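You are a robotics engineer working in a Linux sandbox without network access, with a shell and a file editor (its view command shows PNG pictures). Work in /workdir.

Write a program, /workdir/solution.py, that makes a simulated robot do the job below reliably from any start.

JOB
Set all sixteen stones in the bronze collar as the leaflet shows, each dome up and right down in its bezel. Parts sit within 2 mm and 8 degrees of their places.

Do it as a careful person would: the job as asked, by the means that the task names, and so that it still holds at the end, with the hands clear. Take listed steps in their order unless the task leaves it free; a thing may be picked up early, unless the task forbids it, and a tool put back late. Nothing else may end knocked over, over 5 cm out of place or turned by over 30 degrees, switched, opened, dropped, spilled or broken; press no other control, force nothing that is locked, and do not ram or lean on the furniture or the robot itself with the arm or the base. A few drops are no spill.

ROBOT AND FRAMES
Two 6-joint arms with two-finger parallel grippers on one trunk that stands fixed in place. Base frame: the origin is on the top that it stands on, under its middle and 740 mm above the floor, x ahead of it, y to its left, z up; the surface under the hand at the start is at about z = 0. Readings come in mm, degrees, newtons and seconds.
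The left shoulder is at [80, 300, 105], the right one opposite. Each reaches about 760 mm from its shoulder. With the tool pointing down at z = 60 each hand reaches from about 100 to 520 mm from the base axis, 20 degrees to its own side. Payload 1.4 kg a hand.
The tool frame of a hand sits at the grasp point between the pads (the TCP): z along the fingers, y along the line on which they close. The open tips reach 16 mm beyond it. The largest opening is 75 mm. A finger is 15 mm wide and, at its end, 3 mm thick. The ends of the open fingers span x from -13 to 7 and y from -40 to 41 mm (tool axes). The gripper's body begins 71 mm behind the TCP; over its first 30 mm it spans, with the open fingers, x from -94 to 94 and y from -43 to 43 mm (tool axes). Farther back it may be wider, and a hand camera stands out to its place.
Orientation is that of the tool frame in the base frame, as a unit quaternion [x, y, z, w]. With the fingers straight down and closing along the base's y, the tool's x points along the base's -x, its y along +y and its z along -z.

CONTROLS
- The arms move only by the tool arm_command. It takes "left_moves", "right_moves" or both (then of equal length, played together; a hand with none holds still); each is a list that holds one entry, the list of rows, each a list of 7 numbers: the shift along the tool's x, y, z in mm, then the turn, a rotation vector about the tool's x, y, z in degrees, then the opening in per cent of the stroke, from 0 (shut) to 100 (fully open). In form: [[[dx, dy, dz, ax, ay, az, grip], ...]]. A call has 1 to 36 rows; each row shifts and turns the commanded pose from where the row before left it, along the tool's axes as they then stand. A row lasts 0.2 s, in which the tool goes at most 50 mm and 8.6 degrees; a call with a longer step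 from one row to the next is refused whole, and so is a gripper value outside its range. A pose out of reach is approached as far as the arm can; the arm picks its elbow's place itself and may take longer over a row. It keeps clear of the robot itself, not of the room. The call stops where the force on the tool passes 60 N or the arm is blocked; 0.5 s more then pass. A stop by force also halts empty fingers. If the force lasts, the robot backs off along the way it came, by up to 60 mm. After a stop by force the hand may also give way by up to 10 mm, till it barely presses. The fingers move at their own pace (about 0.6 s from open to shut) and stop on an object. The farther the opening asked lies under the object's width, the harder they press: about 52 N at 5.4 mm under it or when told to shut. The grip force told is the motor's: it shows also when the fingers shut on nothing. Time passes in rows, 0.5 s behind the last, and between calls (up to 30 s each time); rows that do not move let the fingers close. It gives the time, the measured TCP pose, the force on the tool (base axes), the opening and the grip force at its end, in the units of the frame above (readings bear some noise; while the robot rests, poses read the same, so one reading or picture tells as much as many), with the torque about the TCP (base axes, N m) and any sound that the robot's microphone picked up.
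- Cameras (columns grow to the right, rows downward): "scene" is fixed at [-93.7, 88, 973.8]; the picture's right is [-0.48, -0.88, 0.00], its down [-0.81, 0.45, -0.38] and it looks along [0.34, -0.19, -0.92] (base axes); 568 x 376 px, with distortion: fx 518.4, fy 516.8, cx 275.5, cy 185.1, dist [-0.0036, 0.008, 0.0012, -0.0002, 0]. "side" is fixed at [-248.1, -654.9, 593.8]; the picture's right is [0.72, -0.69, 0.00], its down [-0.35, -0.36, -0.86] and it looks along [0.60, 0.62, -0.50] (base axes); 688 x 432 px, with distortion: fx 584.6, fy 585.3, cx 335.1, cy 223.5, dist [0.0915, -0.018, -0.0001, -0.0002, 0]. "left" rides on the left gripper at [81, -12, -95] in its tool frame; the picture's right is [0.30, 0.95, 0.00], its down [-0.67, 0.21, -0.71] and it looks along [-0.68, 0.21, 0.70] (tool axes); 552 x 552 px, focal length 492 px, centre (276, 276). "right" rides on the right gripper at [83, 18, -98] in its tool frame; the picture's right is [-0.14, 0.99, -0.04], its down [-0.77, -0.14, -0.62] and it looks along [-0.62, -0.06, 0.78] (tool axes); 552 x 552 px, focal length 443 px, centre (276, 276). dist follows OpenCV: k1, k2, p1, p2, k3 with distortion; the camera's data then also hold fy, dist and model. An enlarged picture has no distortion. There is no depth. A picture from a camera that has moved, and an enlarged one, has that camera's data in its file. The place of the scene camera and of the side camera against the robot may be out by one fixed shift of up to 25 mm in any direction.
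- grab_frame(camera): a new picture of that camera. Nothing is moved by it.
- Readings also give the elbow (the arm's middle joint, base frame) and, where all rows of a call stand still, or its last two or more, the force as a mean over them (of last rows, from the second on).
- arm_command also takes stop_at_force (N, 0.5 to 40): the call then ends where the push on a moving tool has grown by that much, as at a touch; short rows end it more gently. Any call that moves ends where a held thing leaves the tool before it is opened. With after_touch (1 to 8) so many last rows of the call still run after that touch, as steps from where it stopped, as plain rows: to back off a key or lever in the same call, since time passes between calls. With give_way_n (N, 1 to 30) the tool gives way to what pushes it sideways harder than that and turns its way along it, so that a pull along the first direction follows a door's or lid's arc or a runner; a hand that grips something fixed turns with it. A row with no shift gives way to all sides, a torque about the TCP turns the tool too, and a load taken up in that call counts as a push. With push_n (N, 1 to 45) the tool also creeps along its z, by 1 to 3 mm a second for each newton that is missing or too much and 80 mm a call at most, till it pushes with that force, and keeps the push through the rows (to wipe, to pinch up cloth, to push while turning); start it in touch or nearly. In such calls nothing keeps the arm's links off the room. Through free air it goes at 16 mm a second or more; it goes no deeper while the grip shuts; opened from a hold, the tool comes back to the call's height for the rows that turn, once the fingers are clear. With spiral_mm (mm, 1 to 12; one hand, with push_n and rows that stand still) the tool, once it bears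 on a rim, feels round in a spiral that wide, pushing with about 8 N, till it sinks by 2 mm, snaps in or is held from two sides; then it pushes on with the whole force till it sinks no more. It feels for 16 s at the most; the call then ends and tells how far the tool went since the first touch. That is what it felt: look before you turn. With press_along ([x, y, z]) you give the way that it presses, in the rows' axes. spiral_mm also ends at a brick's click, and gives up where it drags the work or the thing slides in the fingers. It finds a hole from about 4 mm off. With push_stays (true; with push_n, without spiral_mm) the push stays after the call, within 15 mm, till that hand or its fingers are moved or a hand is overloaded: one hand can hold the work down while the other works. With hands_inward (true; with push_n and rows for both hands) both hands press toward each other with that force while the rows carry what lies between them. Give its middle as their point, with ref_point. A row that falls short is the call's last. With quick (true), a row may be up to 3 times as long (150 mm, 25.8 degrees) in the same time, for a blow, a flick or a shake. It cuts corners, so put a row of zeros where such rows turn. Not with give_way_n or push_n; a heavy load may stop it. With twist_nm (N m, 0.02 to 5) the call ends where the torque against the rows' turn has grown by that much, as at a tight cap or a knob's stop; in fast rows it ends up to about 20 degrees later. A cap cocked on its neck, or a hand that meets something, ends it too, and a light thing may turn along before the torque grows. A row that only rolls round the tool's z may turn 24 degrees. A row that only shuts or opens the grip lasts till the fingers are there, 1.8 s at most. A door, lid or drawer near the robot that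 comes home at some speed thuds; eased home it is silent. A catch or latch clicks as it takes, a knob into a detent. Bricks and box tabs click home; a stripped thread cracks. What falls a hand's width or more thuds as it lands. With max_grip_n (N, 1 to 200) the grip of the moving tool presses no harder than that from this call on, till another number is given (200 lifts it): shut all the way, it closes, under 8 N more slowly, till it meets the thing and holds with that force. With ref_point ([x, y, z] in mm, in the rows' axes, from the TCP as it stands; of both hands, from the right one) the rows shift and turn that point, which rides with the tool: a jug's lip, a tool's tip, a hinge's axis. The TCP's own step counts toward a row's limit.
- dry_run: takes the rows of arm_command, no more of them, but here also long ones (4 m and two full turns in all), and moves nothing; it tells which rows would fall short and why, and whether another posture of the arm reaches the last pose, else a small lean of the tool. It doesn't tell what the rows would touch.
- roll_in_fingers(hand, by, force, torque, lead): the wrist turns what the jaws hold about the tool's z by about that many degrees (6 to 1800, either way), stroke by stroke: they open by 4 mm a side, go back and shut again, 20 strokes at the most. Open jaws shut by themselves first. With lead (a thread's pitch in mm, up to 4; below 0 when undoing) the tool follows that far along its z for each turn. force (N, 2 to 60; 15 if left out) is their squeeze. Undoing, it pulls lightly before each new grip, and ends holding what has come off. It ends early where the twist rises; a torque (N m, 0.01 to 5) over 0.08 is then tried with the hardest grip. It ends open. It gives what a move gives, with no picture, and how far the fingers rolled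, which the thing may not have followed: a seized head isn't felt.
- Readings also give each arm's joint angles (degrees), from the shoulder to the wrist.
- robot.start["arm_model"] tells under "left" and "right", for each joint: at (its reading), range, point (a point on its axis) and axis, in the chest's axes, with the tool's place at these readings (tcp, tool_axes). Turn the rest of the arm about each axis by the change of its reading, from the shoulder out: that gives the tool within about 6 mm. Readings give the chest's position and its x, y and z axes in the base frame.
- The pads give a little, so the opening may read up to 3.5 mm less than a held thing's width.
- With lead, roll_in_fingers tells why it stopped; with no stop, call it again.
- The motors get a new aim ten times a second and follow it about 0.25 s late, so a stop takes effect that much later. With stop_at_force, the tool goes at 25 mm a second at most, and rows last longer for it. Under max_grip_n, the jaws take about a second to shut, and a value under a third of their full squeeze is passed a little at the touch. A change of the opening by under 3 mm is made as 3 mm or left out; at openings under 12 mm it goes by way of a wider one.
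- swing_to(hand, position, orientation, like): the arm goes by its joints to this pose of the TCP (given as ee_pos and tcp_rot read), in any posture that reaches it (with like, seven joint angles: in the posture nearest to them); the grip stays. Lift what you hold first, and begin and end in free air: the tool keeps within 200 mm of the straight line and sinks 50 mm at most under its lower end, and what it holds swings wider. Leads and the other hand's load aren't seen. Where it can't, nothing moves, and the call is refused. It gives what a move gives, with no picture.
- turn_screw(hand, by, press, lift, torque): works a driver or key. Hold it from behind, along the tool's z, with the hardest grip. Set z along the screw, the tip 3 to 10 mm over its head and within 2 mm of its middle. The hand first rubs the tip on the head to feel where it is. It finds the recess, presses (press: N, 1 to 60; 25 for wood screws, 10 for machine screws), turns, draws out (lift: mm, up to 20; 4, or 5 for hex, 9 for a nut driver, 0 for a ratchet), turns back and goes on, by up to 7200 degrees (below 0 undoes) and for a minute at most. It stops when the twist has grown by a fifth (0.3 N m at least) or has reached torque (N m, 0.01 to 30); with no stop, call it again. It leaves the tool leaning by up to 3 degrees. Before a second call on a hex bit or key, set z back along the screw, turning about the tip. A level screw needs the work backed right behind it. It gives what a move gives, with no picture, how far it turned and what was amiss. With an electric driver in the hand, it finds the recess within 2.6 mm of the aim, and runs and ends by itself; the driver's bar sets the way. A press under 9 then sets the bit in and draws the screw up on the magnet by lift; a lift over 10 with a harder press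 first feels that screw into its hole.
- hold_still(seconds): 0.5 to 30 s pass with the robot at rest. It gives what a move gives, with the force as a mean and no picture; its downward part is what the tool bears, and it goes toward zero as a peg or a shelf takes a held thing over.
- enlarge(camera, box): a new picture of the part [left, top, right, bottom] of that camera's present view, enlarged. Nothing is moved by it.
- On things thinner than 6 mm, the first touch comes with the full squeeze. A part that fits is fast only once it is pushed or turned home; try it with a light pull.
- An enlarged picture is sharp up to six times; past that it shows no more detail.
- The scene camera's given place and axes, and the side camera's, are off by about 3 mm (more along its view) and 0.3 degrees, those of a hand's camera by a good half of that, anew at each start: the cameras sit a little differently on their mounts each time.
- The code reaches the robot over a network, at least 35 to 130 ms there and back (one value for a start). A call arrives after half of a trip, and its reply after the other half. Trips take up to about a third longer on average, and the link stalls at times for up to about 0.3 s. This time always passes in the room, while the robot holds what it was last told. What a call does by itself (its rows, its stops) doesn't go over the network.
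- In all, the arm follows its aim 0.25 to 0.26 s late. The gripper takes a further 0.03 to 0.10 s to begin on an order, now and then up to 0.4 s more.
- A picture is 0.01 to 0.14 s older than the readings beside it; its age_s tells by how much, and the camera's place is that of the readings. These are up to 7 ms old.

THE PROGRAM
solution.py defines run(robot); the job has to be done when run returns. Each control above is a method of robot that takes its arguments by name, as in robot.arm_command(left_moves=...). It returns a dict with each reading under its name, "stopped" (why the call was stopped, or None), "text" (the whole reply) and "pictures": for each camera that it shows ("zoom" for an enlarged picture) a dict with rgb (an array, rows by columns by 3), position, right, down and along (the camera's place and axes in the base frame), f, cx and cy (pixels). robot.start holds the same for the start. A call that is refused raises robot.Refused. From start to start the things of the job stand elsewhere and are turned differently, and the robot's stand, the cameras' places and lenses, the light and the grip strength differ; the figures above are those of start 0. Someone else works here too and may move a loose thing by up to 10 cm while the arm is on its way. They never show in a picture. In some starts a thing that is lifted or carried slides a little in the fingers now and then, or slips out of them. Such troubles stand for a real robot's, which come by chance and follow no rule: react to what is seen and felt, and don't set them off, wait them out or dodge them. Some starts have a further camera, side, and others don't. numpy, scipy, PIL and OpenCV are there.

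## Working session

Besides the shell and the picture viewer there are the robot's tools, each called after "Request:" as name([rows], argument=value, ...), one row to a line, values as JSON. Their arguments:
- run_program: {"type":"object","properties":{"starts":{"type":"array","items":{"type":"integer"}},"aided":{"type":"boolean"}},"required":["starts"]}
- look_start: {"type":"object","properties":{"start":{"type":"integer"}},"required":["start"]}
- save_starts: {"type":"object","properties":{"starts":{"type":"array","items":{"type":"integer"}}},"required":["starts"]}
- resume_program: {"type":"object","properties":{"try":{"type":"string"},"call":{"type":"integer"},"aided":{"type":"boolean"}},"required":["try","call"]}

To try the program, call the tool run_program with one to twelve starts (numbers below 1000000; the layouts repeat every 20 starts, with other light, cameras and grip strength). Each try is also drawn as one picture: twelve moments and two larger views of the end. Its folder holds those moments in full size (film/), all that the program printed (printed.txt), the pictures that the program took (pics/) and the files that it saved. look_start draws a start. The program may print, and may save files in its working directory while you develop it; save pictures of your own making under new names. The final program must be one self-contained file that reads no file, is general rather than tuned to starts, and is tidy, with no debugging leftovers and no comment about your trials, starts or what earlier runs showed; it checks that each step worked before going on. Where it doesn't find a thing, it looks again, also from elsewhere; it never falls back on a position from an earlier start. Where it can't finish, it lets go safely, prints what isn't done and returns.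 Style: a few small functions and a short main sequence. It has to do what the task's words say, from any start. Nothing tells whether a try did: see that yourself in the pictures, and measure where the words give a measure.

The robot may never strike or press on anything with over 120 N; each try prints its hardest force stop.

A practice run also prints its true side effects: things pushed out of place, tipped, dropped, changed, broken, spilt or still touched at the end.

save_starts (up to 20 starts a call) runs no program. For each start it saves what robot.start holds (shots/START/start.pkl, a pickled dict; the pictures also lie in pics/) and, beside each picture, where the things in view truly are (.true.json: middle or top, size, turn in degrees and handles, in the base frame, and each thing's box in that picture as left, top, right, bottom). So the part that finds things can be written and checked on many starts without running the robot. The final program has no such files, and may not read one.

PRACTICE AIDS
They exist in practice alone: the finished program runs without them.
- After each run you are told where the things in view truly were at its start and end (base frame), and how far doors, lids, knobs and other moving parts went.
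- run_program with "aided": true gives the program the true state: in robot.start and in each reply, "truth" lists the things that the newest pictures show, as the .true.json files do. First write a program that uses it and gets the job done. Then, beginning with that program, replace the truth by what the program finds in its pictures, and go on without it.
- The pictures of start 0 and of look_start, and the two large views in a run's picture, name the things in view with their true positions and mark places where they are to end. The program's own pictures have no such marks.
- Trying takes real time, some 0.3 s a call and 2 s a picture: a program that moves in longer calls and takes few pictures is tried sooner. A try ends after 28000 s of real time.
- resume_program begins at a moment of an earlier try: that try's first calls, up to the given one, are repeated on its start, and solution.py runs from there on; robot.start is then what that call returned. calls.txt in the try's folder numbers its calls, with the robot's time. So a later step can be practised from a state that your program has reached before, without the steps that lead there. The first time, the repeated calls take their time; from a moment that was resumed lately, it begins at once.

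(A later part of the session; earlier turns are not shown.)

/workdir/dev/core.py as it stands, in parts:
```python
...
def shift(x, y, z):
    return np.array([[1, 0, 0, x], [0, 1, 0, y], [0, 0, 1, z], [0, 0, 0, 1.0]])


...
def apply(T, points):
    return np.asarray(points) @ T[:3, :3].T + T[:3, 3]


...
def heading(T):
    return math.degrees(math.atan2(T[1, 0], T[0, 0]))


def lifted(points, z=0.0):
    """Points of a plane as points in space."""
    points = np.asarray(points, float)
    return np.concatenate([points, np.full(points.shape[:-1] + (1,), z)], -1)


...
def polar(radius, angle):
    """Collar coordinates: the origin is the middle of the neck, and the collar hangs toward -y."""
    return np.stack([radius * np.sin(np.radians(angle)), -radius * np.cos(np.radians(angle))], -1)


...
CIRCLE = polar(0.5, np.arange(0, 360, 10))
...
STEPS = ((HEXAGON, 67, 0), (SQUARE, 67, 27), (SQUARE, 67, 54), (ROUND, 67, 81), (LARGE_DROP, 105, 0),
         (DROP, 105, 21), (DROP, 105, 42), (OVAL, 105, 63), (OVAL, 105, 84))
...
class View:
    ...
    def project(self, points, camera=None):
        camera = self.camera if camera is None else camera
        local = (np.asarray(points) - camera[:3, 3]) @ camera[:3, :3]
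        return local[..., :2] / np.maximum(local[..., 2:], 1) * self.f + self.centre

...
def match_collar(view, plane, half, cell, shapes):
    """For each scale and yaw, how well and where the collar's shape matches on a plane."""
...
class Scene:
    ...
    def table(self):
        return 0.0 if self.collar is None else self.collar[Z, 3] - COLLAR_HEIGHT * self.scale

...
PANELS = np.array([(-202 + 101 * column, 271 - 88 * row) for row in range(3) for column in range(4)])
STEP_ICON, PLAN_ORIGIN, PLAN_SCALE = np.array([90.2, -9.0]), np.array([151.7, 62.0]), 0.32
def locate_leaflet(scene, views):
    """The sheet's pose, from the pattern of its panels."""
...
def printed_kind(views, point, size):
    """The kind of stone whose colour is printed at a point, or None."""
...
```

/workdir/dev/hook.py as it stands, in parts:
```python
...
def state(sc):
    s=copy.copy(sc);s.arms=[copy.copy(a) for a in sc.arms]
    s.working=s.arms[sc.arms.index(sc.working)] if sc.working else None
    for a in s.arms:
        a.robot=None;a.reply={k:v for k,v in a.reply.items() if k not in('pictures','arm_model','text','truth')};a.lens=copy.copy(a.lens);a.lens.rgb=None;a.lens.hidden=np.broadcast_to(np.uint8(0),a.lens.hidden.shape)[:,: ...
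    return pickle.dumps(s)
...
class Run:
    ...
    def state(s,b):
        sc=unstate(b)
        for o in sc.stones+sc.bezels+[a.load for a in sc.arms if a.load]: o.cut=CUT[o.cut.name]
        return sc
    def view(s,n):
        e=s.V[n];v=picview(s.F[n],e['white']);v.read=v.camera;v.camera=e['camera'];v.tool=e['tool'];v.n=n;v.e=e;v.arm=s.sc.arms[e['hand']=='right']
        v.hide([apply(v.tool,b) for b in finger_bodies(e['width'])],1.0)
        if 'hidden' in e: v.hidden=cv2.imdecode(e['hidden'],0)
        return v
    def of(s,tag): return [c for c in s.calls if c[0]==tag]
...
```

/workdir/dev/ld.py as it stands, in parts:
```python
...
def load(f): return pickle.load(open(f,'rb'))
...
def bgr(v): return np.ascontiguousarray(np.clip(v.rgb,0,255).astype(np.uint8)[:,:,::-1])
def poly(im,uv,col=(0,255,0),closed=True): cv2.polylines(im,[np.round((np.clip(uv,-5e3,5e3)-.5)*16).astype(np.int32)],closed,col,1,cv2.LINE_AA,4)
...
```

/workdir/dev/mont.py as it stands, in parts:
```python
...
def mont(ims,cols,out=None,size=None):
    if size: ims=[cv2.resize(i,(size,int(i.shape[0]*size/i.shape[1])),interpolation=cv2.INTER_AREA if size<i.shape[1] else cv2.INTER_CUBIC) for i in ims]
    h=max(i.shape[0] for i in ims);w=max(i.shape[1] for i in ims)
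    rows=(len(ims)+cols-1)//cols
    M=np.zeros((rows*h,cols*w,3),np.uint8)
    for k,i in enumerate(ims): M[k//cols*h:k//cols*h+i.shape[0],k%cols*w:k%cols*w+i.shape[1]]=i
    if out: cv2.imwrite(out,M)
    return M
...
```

```bash
cd /workdir && cat src/p9a_plan.py src/p9b_handle.py; cat dev/ed.py dev/ld.py; cat solution.py
```

```text
# ---------------------------------------------------------------- planning

HOVER = 22.0
PICK_GAP, RELEASE_GAP = 9.0, 5.0
TIP_MIDDLE, TIP_HALF = 1.0, 6.0


@dataclass(eq=False)
class Hold:
    """The tool's pose in a stone's axes; slant is its angle from the dome's axis."""
    tool: np.ndarray
    width: float
    slant: float
    cost: float
    can_set: bool


@dataclass
class Move:
    cost: float
    arm: Arm
    stone: Stone
    hold: Hold


@cache
def holds(cut, scale):
    """All the ways to hold a stone, those from the dome's side first."""
    waist, found = shift(0, cut.waist * scale, 0), []
    points, normals = resample(cut.outline - (0, cut.waist), 360)
    for axes in [turn(Z, spin) for spin in range(0, 360, 15)] + [turn(X, 90), turn(X, -90)]:
        closing, by_sides = axes[:3, Y], axes[Z, Z] > 0.5
        width = 2 * np.abs(apply(inv(waist), cut.body * scale) @ closing).max()
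        wedge = by_sides * max(angle_between(normals[np.argmax(unit(points) @ way)], way)
                               for way in (closing[:2], -closing[:2]))
        for pitch in range(-180, 180, 5) if wedge < 32 else ():
            rotation = axes @ turn(Y, pitch)
            slant = tilt(rotation)
            shallow = min(1.5, 2 - TIP_HALF * math.sin(math.radians(slant))) if slant < 21 else 1.5
            for depth, can_set in ((shallow, wedge < 8 and slant < 21), (4.5, False)):
                tool = waist @ rotation @ DOWN @ shift(-TIP_MIDDLE, 0, depth - TIP)
                found.append(Hold(tool, width, slant, slant + 0.4 * wedge + 0.7 * width - depth, can_set))
    return sorted(found, key=lambda hold: hold.cost)


def backed_off(tool, height):
    """The tool, raised in the plane of its pads."""
    return shift(*height * unit(UP - tool[Z, Y] * tool[:3, Y])) @ tool


def awkwardness(arm, tool, width, boxes, least=1.0):
    """How cramped it is to come down to this pose and leave again; infinite if it can't be done."""
    if tool[Z, Z] > -0.7 or abs(tool[Z, Y]) > 0.55 or joint_room(inverse(arm.side, tool)) < -6:
        return math.inf
    cost = 25 * abs(tool[Z, Y])
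    cost += 12 * sum(distance(tool, old) < 40 and np.linalg.norm(twist(inv(old) @ tool)[3:]) < 25 for old in arm.mishaps)
    for height in (0, HOVER):
        q = arm.solve(backed_off(tool, height))
        if joint_room(q) < least or (room := clearance(arm, q, width, boxes)) < least:
            return math.inf
        cost += 2 * max(0, 4 - room) + 0.3 * max(0, 12 - joint_room(q)) + 0.01 * abs(q[5])
    return cost


def best_seat(scene, arm, bezel, grip, width, least=1.0, limit=math.inf):
    """Of the turns in which a stone fits its bezel, the handiest for this grip: its cost and the seat."""
    boxes = scene.obstacles(bezel, *(s for s in scene.stones if distance(s.pose, scene.collar @ bezel.seat) < 10))
    seats = [bezel.seat @ turn(Z, spin) for spin in range(0, 360, max(30, 360 // bezel.cut.turns))]
    costs = [awkwardness(arm, scene.collar @ seat @ grip, width + RELEASE_GAP, boxes, least) for seat in seats]
    for cost, seat in sorted(zip(costs, seats), key=lambda option: option[0]):
        if cost < limit and arm.can_work_at(scene.collar @ seat @ grip, width + RELEASE_GAP):
            return cost, seat
    return math.inf, None


def best_move(scene, stone, lying, bezel=None, slant=180, least=1.0):
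    """The best way to take up a stone that lies so; with a bezel, one in which it can be set at once."""
    boxes, best = scene.obstacles(stone), Move(math.inf, None, stone, None)
    for hold, arm in product(holds(stone.cut, scene.scale), scene.nearest_arms(lying[:3, 3])):
        if hold.cost + 3 > best.cost:
            break
        if hold.slant <= slant and (hold.can_set or not bezel):
            cost = hold.cost + awkwardness(arm, lying @ hold.tool, hold.width + PICK_GAP, boxes, least)
            if bezel and cost < best.cost:
                cost += best_seat(scene, arm, bezel, hold.tool, hold.width, limit=best.cost - cost)[0]
            if cost < best.cost - 0.5 and arm.can_work_at(lying @ hold.tool, hold.width + PICK_GAP):
                best = Move(cost, arm, stone, hold)
    return best if best.arm else None


def free_places(scene, near):
    """Level places with room for a stone, the nearest first."""
    places = scene.ground(grid(np.arange(150, 440, 10), np.arange(-340, 341, 10)))
    taken = [bounds(stone.pose, scene.body(stone.cut)) for stone in scene.stones] + scene.furniture()
    free = gaps(places + 5 * UP, taken) > 36
    for step in lifted(polar(27, np.arange(0, 360, 30))):
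        free &= np.abs(scene.ground(places + step) - places)[:, Z] < 1
    outline = np.float32(apply(scene.collar, lifted(COLLAR * scene.scale))[:, :2])
    chosen = []
    for place in sorted(places[free], key=lambda place: math.dist(place, near)):
        if all(math.dist(place, other) > 38 for other in chosen) and cv2.pointPolygonTest(outline, place[:2], True) < -30:
            chosen.append(place)
    return chosen


def resting(body, rotation):
    """The pose in which a body, turned so, touches the ground under the origin."""
    return pose(rotation[:3, :3], -(body @ rotation[Z, :3]).min() * UP)


def releases(body, held):
    """Poses from which a held stone settles on its foot, side or dome, each with the pose that it settles in."""
    options = []
    for pitch in range(-40, 41, 5):
        released = resting(body, turn(Y, pitch) @ DOWN @ held)
        lean = (tilt(released) + 45) % 90 - 45
        settled = resting(body, untwist(np.r_[0, 0, 0, lean * unit(np.cross(released[:3, Z], UP))]) @ released)
        if abs(lean) < 29:
            options.append((tilt(settled) + abs(lean) + released[Z, 3] + 0.1 * abs(pitch), released, settled))
    return [option[1:] for option in sorted(options, key=lambda option: option[0])]


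def put_downs(scene, arm, near):
    """Ways to put the held stone down, the more upright the sooner: the tool's pose, and how the stone will lie."""
    boxes, places, held = scene.obstacles(), free_places(scene, near), arm.load.pose
    for (released, settled), place in product(releases(scene.body(arm.load.cut), held), places):
        facing = math.degrees(math.atan2(place[Y] - 300 * arm.side, place[X] - 60))
        for yaw in (0, 30, -30, 60, -60, 90, -90):
            frame = shift(*place) @ turn(Z, facing + yaw)
            if awkwardness(arm, frame @ released @ inv(held), arm.read("width") + 12, boxes, 0.5) < 12:
                yield frame @ released @ inv(held), frame @ settled


def helps(scene, stone, lying, bezel):
    """Whether a stone that lies so can be set, or be turned further toward upright."""
    if tilt(lying) < 45:
        return best_move(scene, stone, lying, bezel, 11, 3.0) is not None
    return best_move(scene, stone, lying, slant=tilt(lying) - 33) is not None


# ---------------------------------------------------------------- handling stones

GRIP_FORCE = 25
SEATED_FIT, SEAT_PLAY = 0.47, 1.4


def spot_stone(scene, arm, stone, expected, guesses, sigma):
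    """A stone's fit in one close view; the guesses at how it has moved, and sigma, are in the tool's axes."""
    sighting = sight(scene, arm, stone.kind, expected[:3, 3])
    tool = sighting.view.tool
    expected = tool @ stone.pose if stone is arm.load else expected
    pivot = pose(tool[:3, :3], apply(expected, (0, stone.cut.waist * scene.scale, 0)))
    local = inv(pivot) @ expected
    body = apply(local, scene.body(stone.cut))
    fits = [refine([sighting], body, pivot @ guess, sigma, 0.01, (1.6, 1.2, 0.8, 0.8)) for guess in guesses]
    best = max(fits, key=lambda fit: fit.score - 0.02 * np.linalg.norm(twist(inv(pivot) @ fit.pose)))
    return Fit(inv(tool) @ best.pose @ local, best.score, best.seen)


def holding(arm):
    return arm.opening == 0 and arm.read("width") > 8


def check_load(scene, arm):
    """See how the stone sits between the pads, along which it may have slid or turned."""
    if not holding(arm):
        raise Trouble("the stone is not in the fingers")
    across = unit(np.cross((arm.load.pose - arm.eye)[:3, 3], (0, 1, 0)))
    guesses = [shift(*slide * across) @ turn(Y, pitch) for slide in (-4, -2.3, -1, 0, 1, 2.3, 4) for pitch in (-12, 0, 12)]
    spin = 0.7 if arm.load.cut in (SQUARE, HEXAGON) else 3
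    fit = spot_stone(scene, arm, arm.load, arm.tool() @ arm.load.pose, guesses, (0.6, 0.2, 0.6, 0.5, 1.2, spin))
    if fit.score > GOOD_FIT:
        arm.load.pose = fit.pose


def pick(scene, move):
    arm, stone, grip = move.arm, move.stone, move.hold.tool
    arm.opening = move.hold.width + PICK_GAP
    scene.last_handled = stone.pose[:3, 3]
    try:
        travel(scene, arm, backed_off(stone.pose @ grip, HOVER))
    finally:
        scene.stones.remove(stone)
    guesses = [shift(*step, 0) for step in grid(*[(-3.2, -1.5, 0, 1.5, 3.2)] * 2)]
    fit = spot_stone(scene, arm, stone, stone.pose, guesses, (1.2, 1.2, 0.4, 1, 1, 2))
    if fit.seen > 0.4:
        if fit.score < GOOD_FIT:
            raise Trouble("the stone no longer lies as it did")
        stone.pose = arm.tool() @ fit.pose
    arm.settle(backed_off(stone.pose @ grip, 12), 1.5)
    arm.go(backed_off(stone.pose @ grip, 3), 5)
    if arm.settle(backed_off(stone.pose @ grip, 0.4), 1.0) > 3:
        raise Trouble("the fingers did not get round the stone")
    offset = (inv(arm.tool()) @ stone.pose - inv(grip))[:3, 3] * (1, 0, 1)
    arm.set_opening(0, GRIP_FORCE)
    if not holding(arm) or arm.read("width") > move.hold.width + 3:
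        let_go(arm)
        raise Trouble("the fingers missed the stone")
    arm.load = Stone(stone.kind, stone.cut, shift(*offset) @ inv(grip))
    arm.go(shift(0, 0, 30) @ arm.tool(), 8)
    check_load(scene, arm)


def let_go(arm, gap=12.0):
    arm.load = None
    arm.set_opening(arm.read("width") + gap)
    tool = arm.tool()
    arm.go(backed_off(tool, 12), 4)
    arm.go(backed_off(tool, HOVER + 4))


def put_down(scene, arm, bezel=None):
    """Lay the held stone on a free place; with a bezel, so that it is a step nearer to being set."""
    near = arm.tool()[:3, 3] * (1, 0.5, 0) if bezel else np.array([280, 220 * arm.side, 0])
    helpful = (tool for tool, lying in islice(put_downs(scene, arm, near), 400)
               if bezel and helps(scene, arm.load, lying, bezel))
    for tool in islice(chain(helpful, (tool for tool, _ in put_downs(scene, arm, near))), 12):
        if arm.can_work_at(tool, 45) and reach_posture(scene, arm, arm.solve(backed_off(tool, HOVER))):
            scene.last_handled = (tool @ arm.load.pose)[:3, 3]
            if arm.settle(backed_off(tool, 8), 2.5) > 4:
                raise Trouble("something lies where the stone was to go")
            for height in (2, 0):
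                arm.go(backed_off(tool, height), 4)
            let_go(arm)
            return
    raise Trouble("there is no place to put the stone down")


def seen_collar(scene, arm):
    """The collar's pose as this hand's camera sees it from here; the known pose itself if it isn't seen."""
    view = arm.look()
    view.hide(scene.bodies(), 1.5)
    collar, _, share = track_collar(view, scene.collar, scene.scale, (14, 7, 3, 3), 1.0)
    return collar if share > 0.55 else scene.collar


def hover_over(scene, arm, bezel):
    """Carry the held stone over its bezel; give the seat that it is turned for."""
    cost, seat = best_seat(scene, arm, bezel, inv(arm.load.pose), arm.read("width"), -1.5)
    if cost == math.inf:
        raise Trouble("the stone can't be set as it is held")
    travel(scene, arm, shift(0, 0, HOVER) @ scene.collar @ seat @ inv(arm.load.pose))
    return seat


def seating_pose(scene, arm, collar, seat):
    """The pose of the tool that seats the stone, after a fresh look at how it is held."""
    check_load(scene, arm)
    return pose((scene.collar @ seat)[:3, :3], (collar @ seat)[:3, 3]) @ inv(arm.load.pose)


def lower_into(scene, arm, seat, goal):
    """Lower the stone until it is felt to go in, a little further aside at each try."""
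    for attempt, aside in enumerate(((0, 0), (0, 0), (1.5, 0), (-1.5, 0), (0, 1.2), (0, -1.2))):
        arm.go(shift(0, 0, 11) @ goal, 5)
        if arm.settle(shift(0, 0, 8) @ goal, 1.5) > 4:
            break
        goal = seating_pose(scene, arm, seen_collar(scene, arm), seat)
        x, y = goal[:2, :2] @ aside
        arm.settle(shift(x, y, 6) @ goal, 0.8)
        for height in (3, 0, -1.5):
            arm.go(shift(x, y, height) @ goal, 2)
        if arm.tool()[Z, 3] - goal[Z, 3] < 2.4 + 0.2 * attempt:
            return
    raise Trouble("the stone does not go into its bezel")


def set_stone(scene, arm, bezel):
    seat = hover_over(scene, arm, bezel)
    collar = seen_collar(scene, arm)
    if collar is scene.collar:
        relocate_collar(scene)
        seat = hover_over(scene, arm, bezel)
        collar = seen_collar(scene, arm)
    lower_into(scene, arm, seat, seating_pose(scene, arm, collar, seat))
    scene.last_handled = (collar @ seat)[:3, 3]
    let_go(arm, RELEASE_GAP)
    bezel.filled = True
    arm.set_opening(45)
    if not looks_seated(scene, arm, bezel, seen_collar(scene, arm)):
        examine_bezel(scene, bezel)


def looks_seated(scene, arm, bezel, collar):
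    """Whether the outline that shows above the rim is that of a stone which sits right down."""
    seat, body = collar @ bezel.seat, scene.body(bezel.cut)
    sighting = sight(scene, arm, bezel.kind, seat[:3, 3])
    whole, top = (sighting.view.cover(apply(seat, np.maximum(body, (-99, -99, z))), 2 * sighting.scale) for z in (-99, 1))
    sighting.view.hidden |= whole & ~top
    fit = refine([sighting], body, seat, (0.6, 0.6, 0.6, 2, 2, 2), 0.01)
    return fit.score > SEATED_FIT and distance(fit.pose, seat) < SEAT_PLAY


def examine_bezel(scene, bezel):
    """Settle a doubt about a set stone from three sides; a stone that isn't seated counts as loose again."""
    point, eyes, verdicts = (scene.collar @ bezel.seat)[:3, 3], [], []
    scene.stones = [stone for stone in scene.stones if stone.kind != bezel.kind or math.dist(stone.pose[:3, 3], point) > 9]
    while len(eyes) < 3 and (arm := face_anew(scene, point, 45, eyes)):
        verdicts.append(looks_seated(scene, arm, bezel, seen_collar(scene, arm)))
    bezel.filled = sum(verdicts) >= 2
    if not bezel.filled:
        inspect(scene, bezel.kind, point)


def recover(scene):
    """After a mishap: get the hand clear, see whether the block has moved, and lay down what is still held."""
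    arm = scene.working
    arm.mishaps.append(arm.tool())
    if arm.load and not holding(arm):
        scene.last_handled, arm.load = (arm.tool() @ arm.load.pose)[:3, 3], None
    with suppress(Trouble):
        arm.settle(backed_off(arm.tool(), max(5, scene.table() + CARRY_HEIGHT - arm.tool()[Z, 3])), 3)
    with suppress(Trouble):
        relocate_collar(scene)
    if arm.load:
        with suppress(Trouble):
            put_down(scene, arm)


def advance(scene, bezel):
    """One move toward filling a bezel: set its stone, or else turn it, pass it over, or make room round it."""
    if scene.working.load:
        raise Trouble("the hand is not free")
    if scene.misses(bezel.kind):
        find_again(scene, bezel.kind)
    stones = [stone for stone in scene.stones if (stone.kind, stone.cut) == (bezel.kind, bezel.cut)]
    if not stones:
        raise Trouble("the stone was not found")
    first = [stone for stone in scene.stones if distance(stone.pose, scene.collar @ bezel.seat) < 30] or stones
    neighbours = [other for other in scene.stones if any(distance(other.pose, s.pose) < 45 for s in first)]
    fitting = [stone for stone in first if stone in stones]
    for candidates, target, least in ((fitting, bezel, 1), (first, None, 1), (neighbours, None, 1), (first, None, -2)):
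        moves = [best_move(scene, stone, stone.pose, target, least=least) for stone in candidates]
        if any(moves):
            move = min(filter(None, moves), key=lambda move: move.cost)
            pick(scene, move)
            if target:
                set_stone(scene, move.arm, bezel)
            else:
                put_down(scene, move.arm, bezel if move.stone in stones else None)
            return
    scene.stones = [stone for stone in scene.stones if stone not in neighbours]
    raise Trouble("the stone can't be reached")


def fill(scene, bezel):
    for attempt in range(18):
        if bezel.filled:
            return
        try:
            if attempt % 6 == 5 and not scene.working.load:
                examine_bezel(scene, bezel)
            else:
                advance(scene, bezel)
        except Trouble as trouble:
            print(f"{bezel.kind} {bezel.cut.name}: {trouble}")
            recover(scene)


def check_collar(scene):
    """Look at all set stones from the left and from the right, and closely at those that leave a doubt."""
    relocate_collar(scene)
    middle, filled, sure = apply(scene.collar, (0, -55, 0)), [b for b in scene.bezels if b.filled], Counter()
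    for arm in scene.nearest_arms(np.zeros(3)):
        if any(aim_camera(scene, arm, middle, reach, toward((-0.3, 0.8 * arm.side, 1))) for reach in (340, 280)):
            collar = seen_collar(scene, arm)
            sure.update(bezel for bezel in filled if looks_seated(scene, arm, bezel, collar))
    for bezel in filled:
        if sure[bezel] < 2:
            examine_bezel(scene, bezel)


def set_all(scene):
    for bezel in scene.bezels:
        fill(scene, bezel)
    check_collar(scene)
    if not all(bezel.filled for bezel in scene.bezels):
        raise Trouble("not all stones are seated")


def withdraw(scene):
    if scene.working.load:
        recover(scene)
    travel(scene, scene.working, parking(scene.working))


def insist(step, scene):
    """Try a step up to three times; tell whether it worked."""
    for _ in range(3):
        try:
            step(scene)
            return True
        except Trouble as trouble:
            print(f"{step.__name__}: {trouble}")
    return False


def make_room(scene):
    for arm in scene.arms[::-1]:
        scene.working = arm
        arm.go(parking(arm), 30)


def run(robot):
    scene = Scene(robot)
    done = all(insist(step, scene) for step in (make_room, calibrate, read_leaflet, take_stock, set_all))
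    insist(withdraw, scene)
    left = [f"{bezel.kind} {bezel.cut.name}" for bezel in scene.bezels if not bezel.filled]
    print("All sixteen stones are set." if done else f"Not done. Not set or not checked: {', '.join(left) or 'all'}.")

def sub(p,*prs):
    p='/workdir/src/'+p;s=open(p).read()
    for a,b in prs:
        assert a in s,(p,a)
        s=s.replace(a,b)
    open(p,'w').write(s)
def between(p,a,b,new):
    p='/workdir/src/'+p;s=open(p).read();i=s.index(a);j=s.index(b,i) if b else len(s);open(p,'w').write(s[:i]+new+s[j:])
import sys;sys.path.insert(0,'/workdir/dev')
from core import *
from mont import mont
import pickle,glob,time
np.set_printoptions(precision=2, suppress=True, linewidth=200)
def load(f): return pickle.load(open(f,'rb'))
def mkview(e,white=np.ones(3)):
    v=View(dict(rgb=cv2.imdecode(e['png'],1),f=e['f'],cx=e['c'][0],cy=e['c'][1]),e['camera'],white)
    v.tool=e['tool'];v.hide([apply(v.tool,b) for b in finger_bodies(e['width'])],1.0);return v
def bgr(v): return np.ascontiguousarray(np.clip(v.rgb,0,255).astype(np.uint8)[:,:,::-1])
def poly(im,uv,col=(0,255,0),closed=True): cv2.polylines(im,[np.round((np.clip(uv,-5e3,5e3)-.5)*16).astype(np.int32)],closed,col,1,cv2.LINE_AA,4)
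FILES=sorted(glob.glob('/workdir/runs/00[78]*/log.pkl'))
CUTS=[LARGE_DROP,HEXAGON,SQUARE,ROUND,OVAL,DROP]
def cutof(n): return LARGE_DROP if 'large' in n else next(c for c in CUTS if n.endswith(c.name))
def kindof(n): return n.replace('large ','').split()[0]
def whites(d):
    W={}
    for e in d['log']:
        if e['tag']=='leaflet' and e['hand'] not in W:
            v=mkview(e);p=cv2.blur(v.rgb,(3,3)).reshape(-1,3);p=p[p.max(1)<250];m=p.min(1)
            w=np.median(p[m>np.percentile(m,93)],0);W[e['hand']]=w/w.mean()
    return W
def stones_of(d):
    W=whites(d);G={}
    for e in d['log']:
        if e['tag']=='stone': G.setdefault(tuple(e['truth']['centre']),[]).append(e)
    for es in G.values():
        yield es[0]['truth'],es[0]['p'],[mkview(e,W[e['hand']]) for e in es]
def draw(v,body,T,size=200,r=20,txt=None):
    im=bgr(v);poly(im,hull(v.project(apply(T,body))),(255,0,255));poly(im,v.project(apply(T,[(0,0,0),(0,0,14)])),(0,255,255))
    c=v.project(T[:3,3]);k=size/(2*r*v.px_per_mm(T[:3,3]))
    im=cv2.warpAffine(cv2.GaussianBlur(im,(0,0),max(.01,.4/k)),np.array([[k,0,size/2-k*c[0]],[0,k,size/2-k*c[1]]]),(size,size))
    if txt: cv2.putText(im,txt,(2,12),0,.42,(0,255,255),1)
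    return im
import json
def picview(p,white=np.ones(3)):
    j=json.load(open(p[:-4]+'.json'));j['rgb']=cv2.imread(p)[:,:,::-1];return View(j,camera_pose(j),white)
import sys
sys.path.insert(0,'/workdir/dev')
import hook
def run(robot): hook.main(robot)
```

```bash
cd /workdir && ls runs | tail -20; cat runs/020_start21/log.txt; cat runs/020_start30/log.txt; python - <<'E'
import sys;sys.path.insert(0,'dev')
from hook import *
for n in('020_start21','020_start30'):
    r=Run(n);print(sorted(r.V))
E
```

```text
014_start2
015_start11
016_start11
017_start11
018_start11
019_start11
019_start13
019_start16
019_start20
019_start3
019_start4
020_start16
020_start21
020_start27
020_start28
020_start30
020_start32
020_start35
020_start37
020_start38
 130  149   11  cal 0.961 (284.5 -13.4 29.2 t0 h6) [array([0.2 , 0.28, 0.03]), array([ 0.91, -0.83, -2.24])] (26, 0.73)
 176  215   35   !! TROUBLE read_leaflet the leaflet could not be read
 176  215   35  PRINT read_leaflet: the leaflet could not be read
 224  291   59   !! TROUBLE read_leaflet the leaflet could not be read
 224  291   59  PRINT read_leaflet: the leaflet could not be read
 272  367   84   !! TROUBLE read_leaflet the leaflet could not be read
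 272  367   84  PRINT read_leaflet: the leaflet could not be read
 274  377   84  end filled 0
 274  377   84  end mem 153
 130  153   11  cal 0.987 (275.0 5.1 24.3 t0 h7) [array([-0.08, -1.64, -0.13]), array([ 0.68,  0.3 , -0.61])] (26, 0.84)
 176  219   35   !! TROUBLE read_leaflet the leaflet could not be read
 176  219   35  PRINT read_leaflet: the leaflet could not be read
 224  295   60   !! TROUBLE read_leaflet the leaflet could not be read
 224  295   60  PRINT read_leaflet: the leaflet could not be read
 272  371   84   !! TROUBLE read_leaflet the leaflet could not be read
 272  371   84  PRINT read_leaflet: the leaflet could not be read
 274  380   84  end filled 0
 274  380   84  end mem 152
[8, 12, 16, 20, 24, 28, 32, 36, 40, 44, 48, 52, 56, 60, 61, 65, 66, 73, 77, 81, 85, 89, 93, 97, 101, 105, 109, 113, 117, 121, 125, 126, 130, 131, 135, 136, 137, 143, 144, 145, 151, 152, 153, 159, 160, 161, 167, 168, 169, 175, 176, 177, 183, 184, 185, 191, 192, 193, 199, 200, 201, 207, 208, 209, 215, 216, 217, 223, 224, 225, 231, 232, 233, 239, 240, 241, 247, 248, 249, 255, 256, 257, 263, 264, 265, 271, 272, 273]
[8, 12, 16, 20, 24, 28, 32, 36, 40, 44, 48, 52, 56, 60, 61, 65, 66, 73, 77, 81, 85, 89, 93, 97, 101, 105, 109, 113, 117, 121, 125, 126, 130, 131, 135, 136, 137, 143, 144, 145, 151, 152, 153, 159, 160, 161, 167, 168, 169, 175, 176, 177, 183, 184, 185, 191, 192, 193, 199, 200, 201, 207, 208, 209, 215, 216, 217, 223, 224, 225, 231, 232, 233, 239, 240, 241, 247, 248, 249, 255, 256, 257, 263, 264, 265, 271, 272, 273]
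```

```bash
cd /workdir && cat > dev/t40.py <<'E'
from hook import *
import core
ims=[]
for name in sys.argv[1:]:
    r=Run(name);c=r.of('leaf')[0];sc=r.state(c[2]);ns=[n for n in sorted(r.V) if n>c[1]+1][:18]
    views=[]
    for k in range(0,6,3):
        v=r.view(ns[k+1]);cl=r.view(ns[k+2]);views.append(v)
        sheet=locate_leaflet(sc,views)
        print(name,sheet[:3,3],heading(sheet),sc.table())
        _, _, drawn = next(match_collar(cl, sheet @ shift(*PLAN_ORIGIN, 0), 60, 1, [(PLAN_SCALE, 0)]))
        print([ (printed_kind([cl], apply(drawn, lifted(PLAN_SCALE * polar(radius, a))), 1) or '-')[:3] for cut,radius,angle in STEPS for a in sorted({angle,-angle})])
        print([(printed_kind([cl]+views[::-1], apply(sheet, lifted(panel + STEP_ICON)), 3) or '-')[:3] for panel in PANELS[1:10]])
        for w in(v,cl):
            im=bgr(w);poly(im,w.project(apply(sheet,lifted([(-210,0),(210,0),(210,300),(-210,300)]))))
            for p in PANELS[1:10]: poly(im,w.project(apply(sheet,lifted(p+STEP_ICON+CIRCLE*6))),(255,0,255))
            for cut,radius,angle in STEPS:
                for a in {angle,-angle}: poly(im,w.project(apply(drawn,lifted(PLAN_SCALE*polar(radius,a)+CIRCLE*2))),(255,0,255))
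            ims.append(cv2.resize(im,(480,480),interpolation=cv2.INTER_AREA))
mont(ims,4,'out/show.jpg')
E
python dev/t40.py 020_start21 020_start30
```

```text
020_start21 [491.54 -31.91   1.18] -94.4 -0.815773457143294
['how', 'amb', 'amb', 'lap', 'lap', 'mal', 'mal', 'lap', 'tur', 'tur', 'mal', 'mal', 'ame', 'ame', 'car', 'car']
['how', 'amb', '-', 'mal', 'lap', 'tur', 'mal', 'ame', 'car']
020_start21 [491.88 -31.85   1.18] -95.6 -0.815773457143294
['car', 'amb', 'amb', 'lap', 'lap', 'mal', 'mal', '-', '-', '-', 'mal', 'mal', 'ame', 'ame', 'car', 'car']
['how', 'amb', '-', 'mal', 'lap', 'tur', 'mal', 'ame', 'car']
020_start30 [461.91  77.98  -4.46] -91.4 -6.461567303841388
['how', 'amb', 'amb', 'lap', 'lap', 'mal', 'mal', 'lap', 'tur', 'tur', 'mal', 'mal', 'car', 'car', 'ame', 'ame']
['how', 'amb', '-', '-', 'lap', 'tur', 'mal', 'car', 'ame']
020_start30 [459.92  75.94  -4.46] -92.2 -6.461567303841388
['how', 'amb', 'amb', 'lap', 'lap', 'mal', 'mal', 'lap', 'tur', 'tur', 'mal', 'mal', 'car', 'car', 'ame', 'ame']
['how', 'amb', '-', 'mal', 'lap', 'tur', 'mal', 'car', 'ame']
```

View /workdir/out/show.jpg

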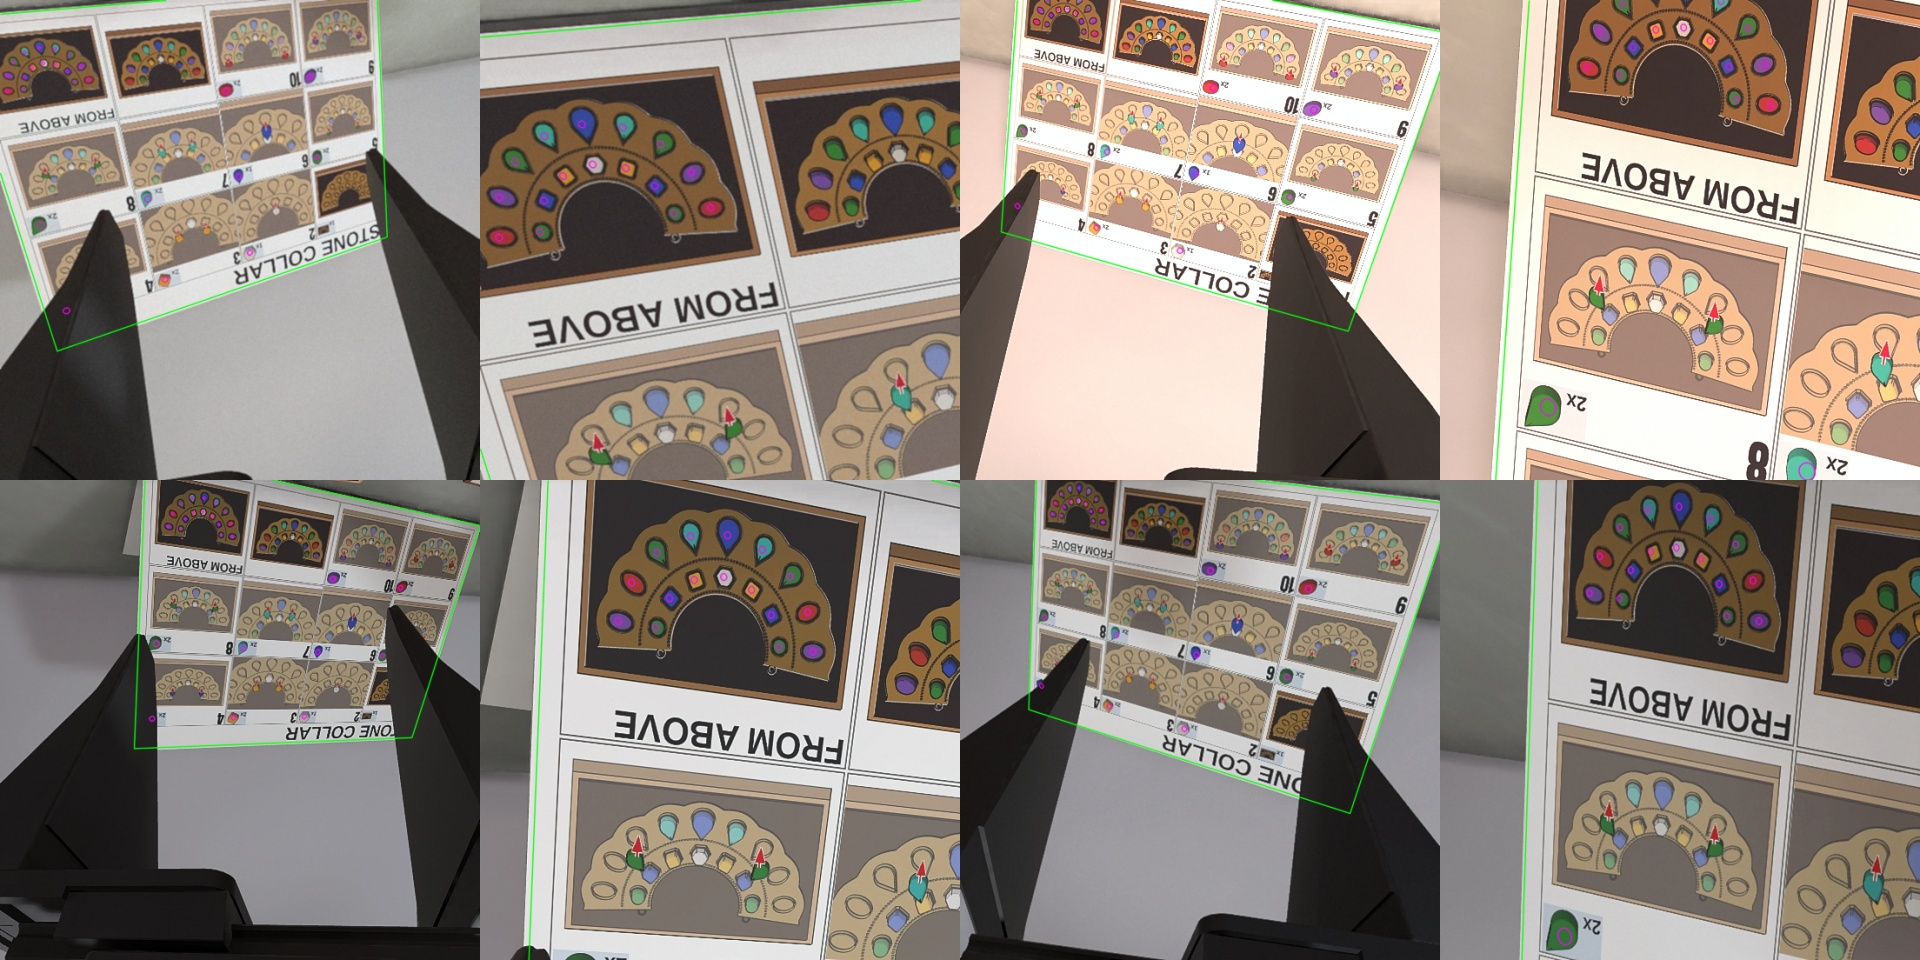

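```bash
cd /workdir && sed -n 1,75p runs/020_start37/log.txt | cut -c1-170 | tr -s ' '; python - <<'E'
import sys;sys.path.insert(0,'dev')
from hook import *
import json
for t in json.load(open(glob.glob('shots/17/pics/*scene.true.json')[0])) if glob.glob('shots/17/pics/*scene.true.json') else []: print(t if isinstance(t,str) else (t.get('name'),t.get('centre'),t.get('size')))
E
```

```text
 130 140 10 cal 1.055 (260.5 -59.2 28.0 t0 h-176) [array([ 0.11, -0.12, -1.27]), array([ 0.36, 0.72, -0.52])] (25, 0.85)
 144 154 14 leaflet ['how', 'amb', 'lap', 'mal', 'tur', 'mal', 'car', 'ame'] [array([1.13, 1. , 0.88], dtype=float32), array([1.13, 1. , 0.87], dtype=float32)]
 272 335 22 inspect carne OK 3 oval (177.2 -244.1 11.9 t2 h84) h16.8 d13 [0.76]
 295 383 27 inspect carne OK 5 oval (405.8 153.9 9.6 t179 h-160) h14.5 d12 [0.6]
 315 419 33 inspect amber OK 5 squa (220.0 275.3 11.7 t0 h84) h16.6 d12 [0.7]
 327 435 36 inspect amber OK 3 squa (283.2 209.0 11.3 t0 h36) h16.2 d9 [0.8]
 347 468 45 inspect malac OK 5 drop (407.6 247.9 9.9 t180 h-147) h14.8 d14 [0.64, 0.27]
 361 494 49 inspect malac OK 3 cabo (368.2 -376.4 4.8 t90 h174) h9.8 d3 [0.36, 0.68]
 374 516 52 inspect malac OK 3 drop (209.5 -227.5 12.1 t1 h-85) h17.1 d15 [0.81, 0.25]
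 390 545 58 inspect malac OK 4 cabo (268.9 -288.8 12.5 t0 h5) h17.4 d4 [0.22, 0.79]
 402 566 62 inspect turqu OK 3 drop (343.7 -232.5 12.5 t0 h57) h17.5 d4 [0.79]
 420 598 67 inspect turqu OK 4 drop (245.8 143.7 3.1 t2 h140) h8.0 d6 [0.67]
 441 641 77 inspect lapis OK 5 squa (162.6 217.1 2.7 t90 h-115) h7.6 d2 [0.72, 0.26]
 453 660 82 inspect lapis OK 3 larg (257.0 286.4 8.9 t179 h26) h13.8 d13 [0.21, 0.7]
 473 694 91 inspect lapis OK 5 squa (345.6 200.7 11.6 t0 h-143) h16.5 d12 [0.81, 0.17]
 487 716 94 inspect ameth OK 3 oval (412.3 -318.3 13.7 t1 h80) h18.7 d5 [0.81]
 499 733 96 inspect ameth OK 3 oval (261.2 -341.3 12.9 t1 h74) h17.8 d6 [0.73]
 511 750 99 inspect howli no 3 hexa (401.2 -343.9 7.6 t109 h-150) h12.5 d5 [0.24]
 525 773 102 inspect howli no 3 hexa (412.1 262.6 -1.8 t0 h22) h3.1 d7 [0.26]
 529 779 104 inspect howli no 1 hexa (257.7 172.0 -2.6 t108 h-143) h2.3 d15 [0.29]
 541 800 107 inspect howli no 3 hexa (198.4 291.2 -1.6 t89 h86) h3.3 d7 [0.26]
 545 806 110 inspect howli no 1 hexa (235.7 175.3 -0.9 t108 h-138) h4.0 d5 [0.31]
 551 818 112 inspect howli no 1 hexa (385.9 -304.8 18.9 t0 h30) h23.8 d14 [0.12]
 555 823 114 inspect howli no 1 hexa (303.6 -236.0 17.2 t87 h-80) h22.1 d10 [0.27]
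 561 831 116 inspect howli no 1 hexa (126.4 407.0 5.1 t0 h23) h10.0 d7 [0.1]
 574 852 119 inspect howli no 3 hexa (221.7 288.4 -2.0 t90 h83) h2.9 d17 [0.3]
 586 875 122 inspect howli no 3 hexa (193.7 291.5 -1.8 t75 h-122) h3.1 d14 [0.23]
 590 881 122 collar stays
 590 881 122 stock 15 trays 1 missing ['howlite']
 590 881 122 == advance 0 howli-hexa
 590 881 122 find_again howlite [300. 0. 0.]
 594 885 123 inspect howli no 1 hexa (304.8 0.7 39.7 t0 h23) h44.6 d8 [0.09]
 606 896 123 inspect howli no 1 hexa (361.4 160.0 -3.0 t90 h172) h2.0 d19 [0.31]
 610 899 124 inspect howli no 1 hexa (399.9 186.1 -4.1 t81 h-126) h0.8 d11 [0.26]
 623 922 125 inspect howli no 3 hexa (194.2 292.8 -1.9 t90 h-101) h3.0 d10 [0.23]
 641 946 126 inspect howli OK 3 hexa (317.6 -254.5 12.6 t0 h0) h17.6 d2 [0.89]
 641 946 126 pick right howli-hexa (317.6 -254.5 12.6 t0 h0) slant 0 w 17 cost 13/11
 645 951 127 spot lying 0.95 seen 1.00 [-0.2 -0.3 36.7] d [-0.9 -0.4 0.2] [ 0. -0. -0.]
 652 958 127 spot held 0.95 seen 0.45 [ 0.4 -0. 13.9] d [-0.7 -0. -0.6] [ 0. 0. -0.]
 652 958 127 width 16.7
 652 958 127 set
 656 963 127 collar 180 1.02 [-0.25 0.56 -0.25] [-0.22 0.16 -0.05]
 657 963 127 spot held 0.99 seen 0.45 [ 0.5 0. 13.8] d [ 0.1 0. -0.1] [ 0. 0. -0.]
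 657 963 127 tool-goal [ 1.67 -0.56 23.25] [ 0. -0.5 0. ]
 661 967 127 collar 162 1.03 [-0.36 0.65 -0.15] [-0.27 0.16 -0.05]
 662 967 127 spot held 0.99 seen 0.45 [ 0.5 0. 13.8] d [ 0. 0. -0.] [ 0. 0. -0.]
 662 967 127 tool-goal [ 0.86 -0.8 8.15] [0. 0.1 0.3]
 668 973 127 let_go (255.6 12.0 35.8 t0 h4) off [ 0.44 -0.04 0.1 ] [0.5, 1.0, 2.2]
 674 980 127 collar 186 1.02 [-0.46 0.76 0.21] [-0.29 0.21 0.02]
 675 980 127 seated howli-hexa 0.96 seen 0.66 [-0.4 -0.1 0.3 -0.1 -0.2 0.1]
 675 980 127 == advance 1 amber-squa
 677 980 127 pick left amber-squa (283.2 209.0 11.3 t0 h36) slant 0 w 15 cost 10/9
 683 988 127 spot lying 0.90 seen 0.89 [-0.7 -5.2 36.3] d [ 0.3 -1.3 -0.2] [-1. 0. 1.]
 691 997 128 spot held 0.98 seen 0.44 [ 1. -0. 14.9] d [-0.7 -0. -0.3] [ 0. -0. -0.]
 691 997 128 width 13.9
 691 997 128 set
 695 1001 128 collar 191 1.02 [ 0.36 -0.5 -0.21] [ 0.1 0.09 -0.08]
 696 1001 128 spot held 0.79 seen 0.44 [ 1. -0. 14.9] d [ 0. -0. 0.] [-0. -0. 0.]
 696 1001 128 tool-goal [-0.61 0.24 23.74] [ 0.1 -0.5 -0.3]
 700 1005 128 collar 184 1.0 [ 0.75 -0.4 -0.08] [0.05 0.09 0.05]
 701 1005 128 spot held 0.82 seen 0.44 [ 1.1 -0.1 14.6] d [ 0.1 -0. -0.3] [ 0. 0. -0.]
 701 1005 128 tool-goal [-0.58 0.7 7.86] [-0.1 0.3 0. ]
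 706 1010 128 let_go (289.4 5.2 36.1 t0 h-23) off [ 0.55 -0.21 0.28] [0.5, 0.1, 1.7]
 712 1017 128 collar 182 1.06 [ 0.11 -0.32 0.28] [ 0.02 0.09 -0.02]
 713 1017 128 seated amber-squa 0.80 seen 0.72 [-0.3 0. 0.3 0.8 0. -0.6]
 713 1017 128 == advance 2 amber-squa
 715 1017 128 pick left amber-squa (220.0 275.3 11.7 t0 h84) slant 0 w 15 cost 10/9
 719 1024 128 spot lying 0.93 seen 1.00 [ 1.7 -0.8 38.1] d [-0.2 -0.8 0.3] [-0. -0. -0.]
 728 1034 128 spot held 0.94 seen 0.44 [ 0.2 -0. 15.3] d [-0.8 -0. -0.1] [ 0. -0. -0.]
 728 1034 128 width 14.1
 728 1034 128 set
 732 1042 128 collar 239 1.07 [-0.19 -0.79 -0.18] [ 0.05 -0.11 -0.01]
 733 1042 128 spot held 0.92 seen 0.44 [ 0.2 -0.1 15.1] d [ 0. -0.1 -0.2] [-0. 0. 0.]
 733 1042 128 tool-goal [ 1.12 1.05 24.94] [-0.1 0.2 0.1]
 738 1046 129 collar 197 1.07 [ 0.25 -0.55 0.24] [ 0.13 -0.05 0.03]
time_s
things
```

```bash
cd /workdir && awk '$1>=785 && $1<=1000' runs/020_start37/log.txt | grep -v -E 'tool-goal|collar [0-9]|width' | cut -c1-140 | tr -s ' ' | head -70; python - <<'E'
import sys;sys.path.insert(0,'dev')
from hook import *
import json
for t in json.load(open(glob.glob('shots/17/pics/*scene.true.json')[0]))['things']: print(t['name'],t.get('centre'),t.get('size'),t.get('turn',t.get('yaw')))
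E
```

```text
 787 1092 130 seated lapis-squa 0.81 seen 0.70 [-0.2 0. 0.2 1.2 0.1 -0.5]
 787 1092 130 == advance 4 lapis-squa
 791 1092 130 pick left lapis-squa (162.6 217.1 2.7 t90 h-115) slant 65 w 15 cost 76/74
 791 1092 130 !! TROUBLE pick there is no free way for the hand
 791 1092 130 PRINT lapis square: there is no free way for the hand
 791 1092 130 recover
 797 1100 130 collar stays
 797 1100 130 == advance 4 lapis-squa
 797 1100 130 find_again lapis [162.63 217.07 2.72]
 817 1134 139 inspect lapis OK 5 squa (162.7 217.2 2.9 t90 h123) h7.8 d0 [0.71, 0.22]
 823 1134 139 pick left lapis-squa (162.7 217.2 2.9 t90 h123) slant 70 w 15 cost 80/76
 823 1134 139 !! TROUBLE pick there is no free way for the hand
 823 1134 139 PRINT lapis square: there is no free way for the hand
 823 1134 139 recover
 829 1146 139 !! relocated (260.5 -59.2 28.0 t0 h-176) (262.8 -56.9 28.0 t0 h-176)
 829 1146 139 == advance 4 lapis-squa
 829 1146 139 find_again lapis [162.74 217.24 2.86]
 849 1180 147 inspect lapis OK 5 squa (162.6 217.2 2.7 t89 h131) h7.7 d0 [0.72, 0.24]
 854 1180 148 pick left lapis-squa (162.6 217.2 2.7 t89 h131) slant 65 w 15 cost 77/74
 858 1190 148 spot lying 0.90 seen 1.00 [ 9.5 -0.2 35. ] d [ 0.4 -0.1 -0.1] [ 0. -0. 0.]
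 865 1198 148 spot held 0.83 seen 0.45 [ 1.4 -0.1 16.1] d [ 0.9 -0.1 1.2] [ 0. 0. -0.]
 865 1198 148 put_down
 874 1203 148 let_go (159.9 120.3 2.1 t90 h157) off [-0.7, 0.8, 0.8]
 877 1207 148 at [160. 120. 2.46]
 877 1207 148 == advance 4 lapis-squa
 877 1207 148 find_again lapis [160. 120. 2.46]
 890 1224 151 inspect lapis OK 3 squa (159.2 120.9 2.1 t89 h-158) h7.0 d1 [0.69, 0.26]
 892 1224 151 pick left lapis-squa (159.2 120.9 2.1 t89 h-158) slant 45 w 15 cost 60/54
 897 1234 151 spot lying 0.89 seen 1.00 [18.7 2. 30.3] d [0.2 0.2 0.2] [-1. 0. 0.]
 904 1242 151 !! FORCE left [-3.0, -5.2, -36.2]
 904 1242 151 !! TROUBLE pick a move fell short
 904 1242 151 PRINT lapis square: a move fell short
 904 1242 151 recover
 905 1244 151 !! STOP stopped in row 6 (left hand): the force on the tool passed its limit at 62 N (the readings are from after the stop)
 909 1248 151 !! relocated (262.8 -56.9 28.0 t0 h-176) (259.7 -58.5 28.0 t0 h-176)
 909 1248 151 put_down
 914 1257 152 let_go (277.7 218.7 13.0 t9 h-140) off [-0.3, 0.7, 6.0]
 917 1260 152 at [280. 220. 4.]
 917 1260 152 == advance 4 lapis-squa
 917 1260 152 find_again lapis [280. 220. 4.]
 930 1274 155 inspect lapis OK 3 squa (279.1 221.0 11.6 t0 h130) h16.5 d9 [0.81, 0.26]
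 934 1274 155 pick left lapis-squa (279.1 221.0 11.6 t0 h130) slant 0 w 15 cost 10/9
 938 1281 155 spot lying 0.93 seen 1.00 [-0.9 0.4 37. ] d [-0.9 0.2 0.1] [-0. -0. 0.]
 945 1289 155 spot held 0.96 seen 0.41 [-0.4 -0.1 15.1] d [-0.8 -0.1 -0.4] [ 0. -0. -0.]
 945 1289 155 set
 952 1294 155 spot held 0.92 seen 0.41 [-0.2 -0.1 14.9] d [ 0.2 -0.1 -0.2] [-0. 0. 0.]
 957 1297 156 spot held 0.96 seen 0.41 [-0. -0.1 14.7] d [ 0.2 -0. -0.2] [ 0. 0. -0.]
 963 1304 156 let_go (200.0 -22.5 36.4 t0 h148) off [-0.45 0.31 0.26] [0.9, -0.4, 2.4]
 970 1310 156 seated lapis-squa 0.67 seen 0.69 [-0.3 -0.1 0.1 0.1 -0.8 -0.4]
 970 1310 156 == advance 5 malac-cabo
 972 1310 156 pick right malac-cabo (268.9 -288.8 12.5 t0 h5) slant 0 w 16 cost 11/9
 978 1319 156 spot lying 0.88 seen 1.00 [-1.2 -2.2 35. ] d [ 0. -0.1 0.1] [-0. -0. -0.]
 986 1328 156 spot held 0.98 seen 0.45 [ 0.3 -0. 15.1] d [-0.6 -0. -0.4] [ 0. -0. -0.]
 986 1328 156 set
 991 1332 156 spot held 0.95 seen 0.44 [ 0.5 -0. 14.7] d [ 0.1 0. -0.4] [-0. 0. 0.]
 996 1335 156 spot held 0.90 seen 0.45 [ 0.6 0. 14.5] d [ 0.1 0. -0.2] [-0. 0. 0.]
collar setting block [266.0, -5.0, 10.0] [307.0, 201.0, 38.0] -176.0
amethyst oval [420.0, -318.0, 7.0] [17.0, 25.0, 16.0] 78.0
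carnelian oval [185.0, -243.0, 7.0] [17.0, 25.0, 16.0] 83.0
malachite drop [417.0, 246.0, 7.0] [19.0, 28.0, 16.0] 33.0
turquoise drop [352.0, -233.0, 7.0] [19.0, 28.0, 16.0] 57.0
large lapis drop [268.0, 285.0, 7.0] [24.0, 33.0, 16.0] -155.0
turquoise drop [256.0, 143.0, -2.0] [19.0, 28.0, 16.0] 140.0
malachite drop [218.0, -227.0, 7.0] [19.0, 28.0, 16.0] -85.0
carnelian oval [415.0, 152.0, 7.0] [17.0, 25.0, 16.0] 20.0
amethyst oval [269.0, -341.0, 7.0] [17.0, 25.0, 16.0] 74.0
malachite cabochon [378.0, -386.0, -2.0] [16.0, 15.0, 16.0] -2.0
lapis square [356.0, 199.0, 7.0] [15.0, 15.0, 16.0] -144.0
amber square [231.0, 274.0, 7.0] [15.0, 15.0, 16.0] 174.0
howlite hexagon [388.0, -298.0, 7.0] [20.0, 17.0, 16.0] 127.0
amber square [294.0, 208.0, 7.0] [15.0, 15.0, 16.0] -55.0
lapis square [173.0, 219.0, -2.0] [15.0, 15.0, 16.0] 78.0
```

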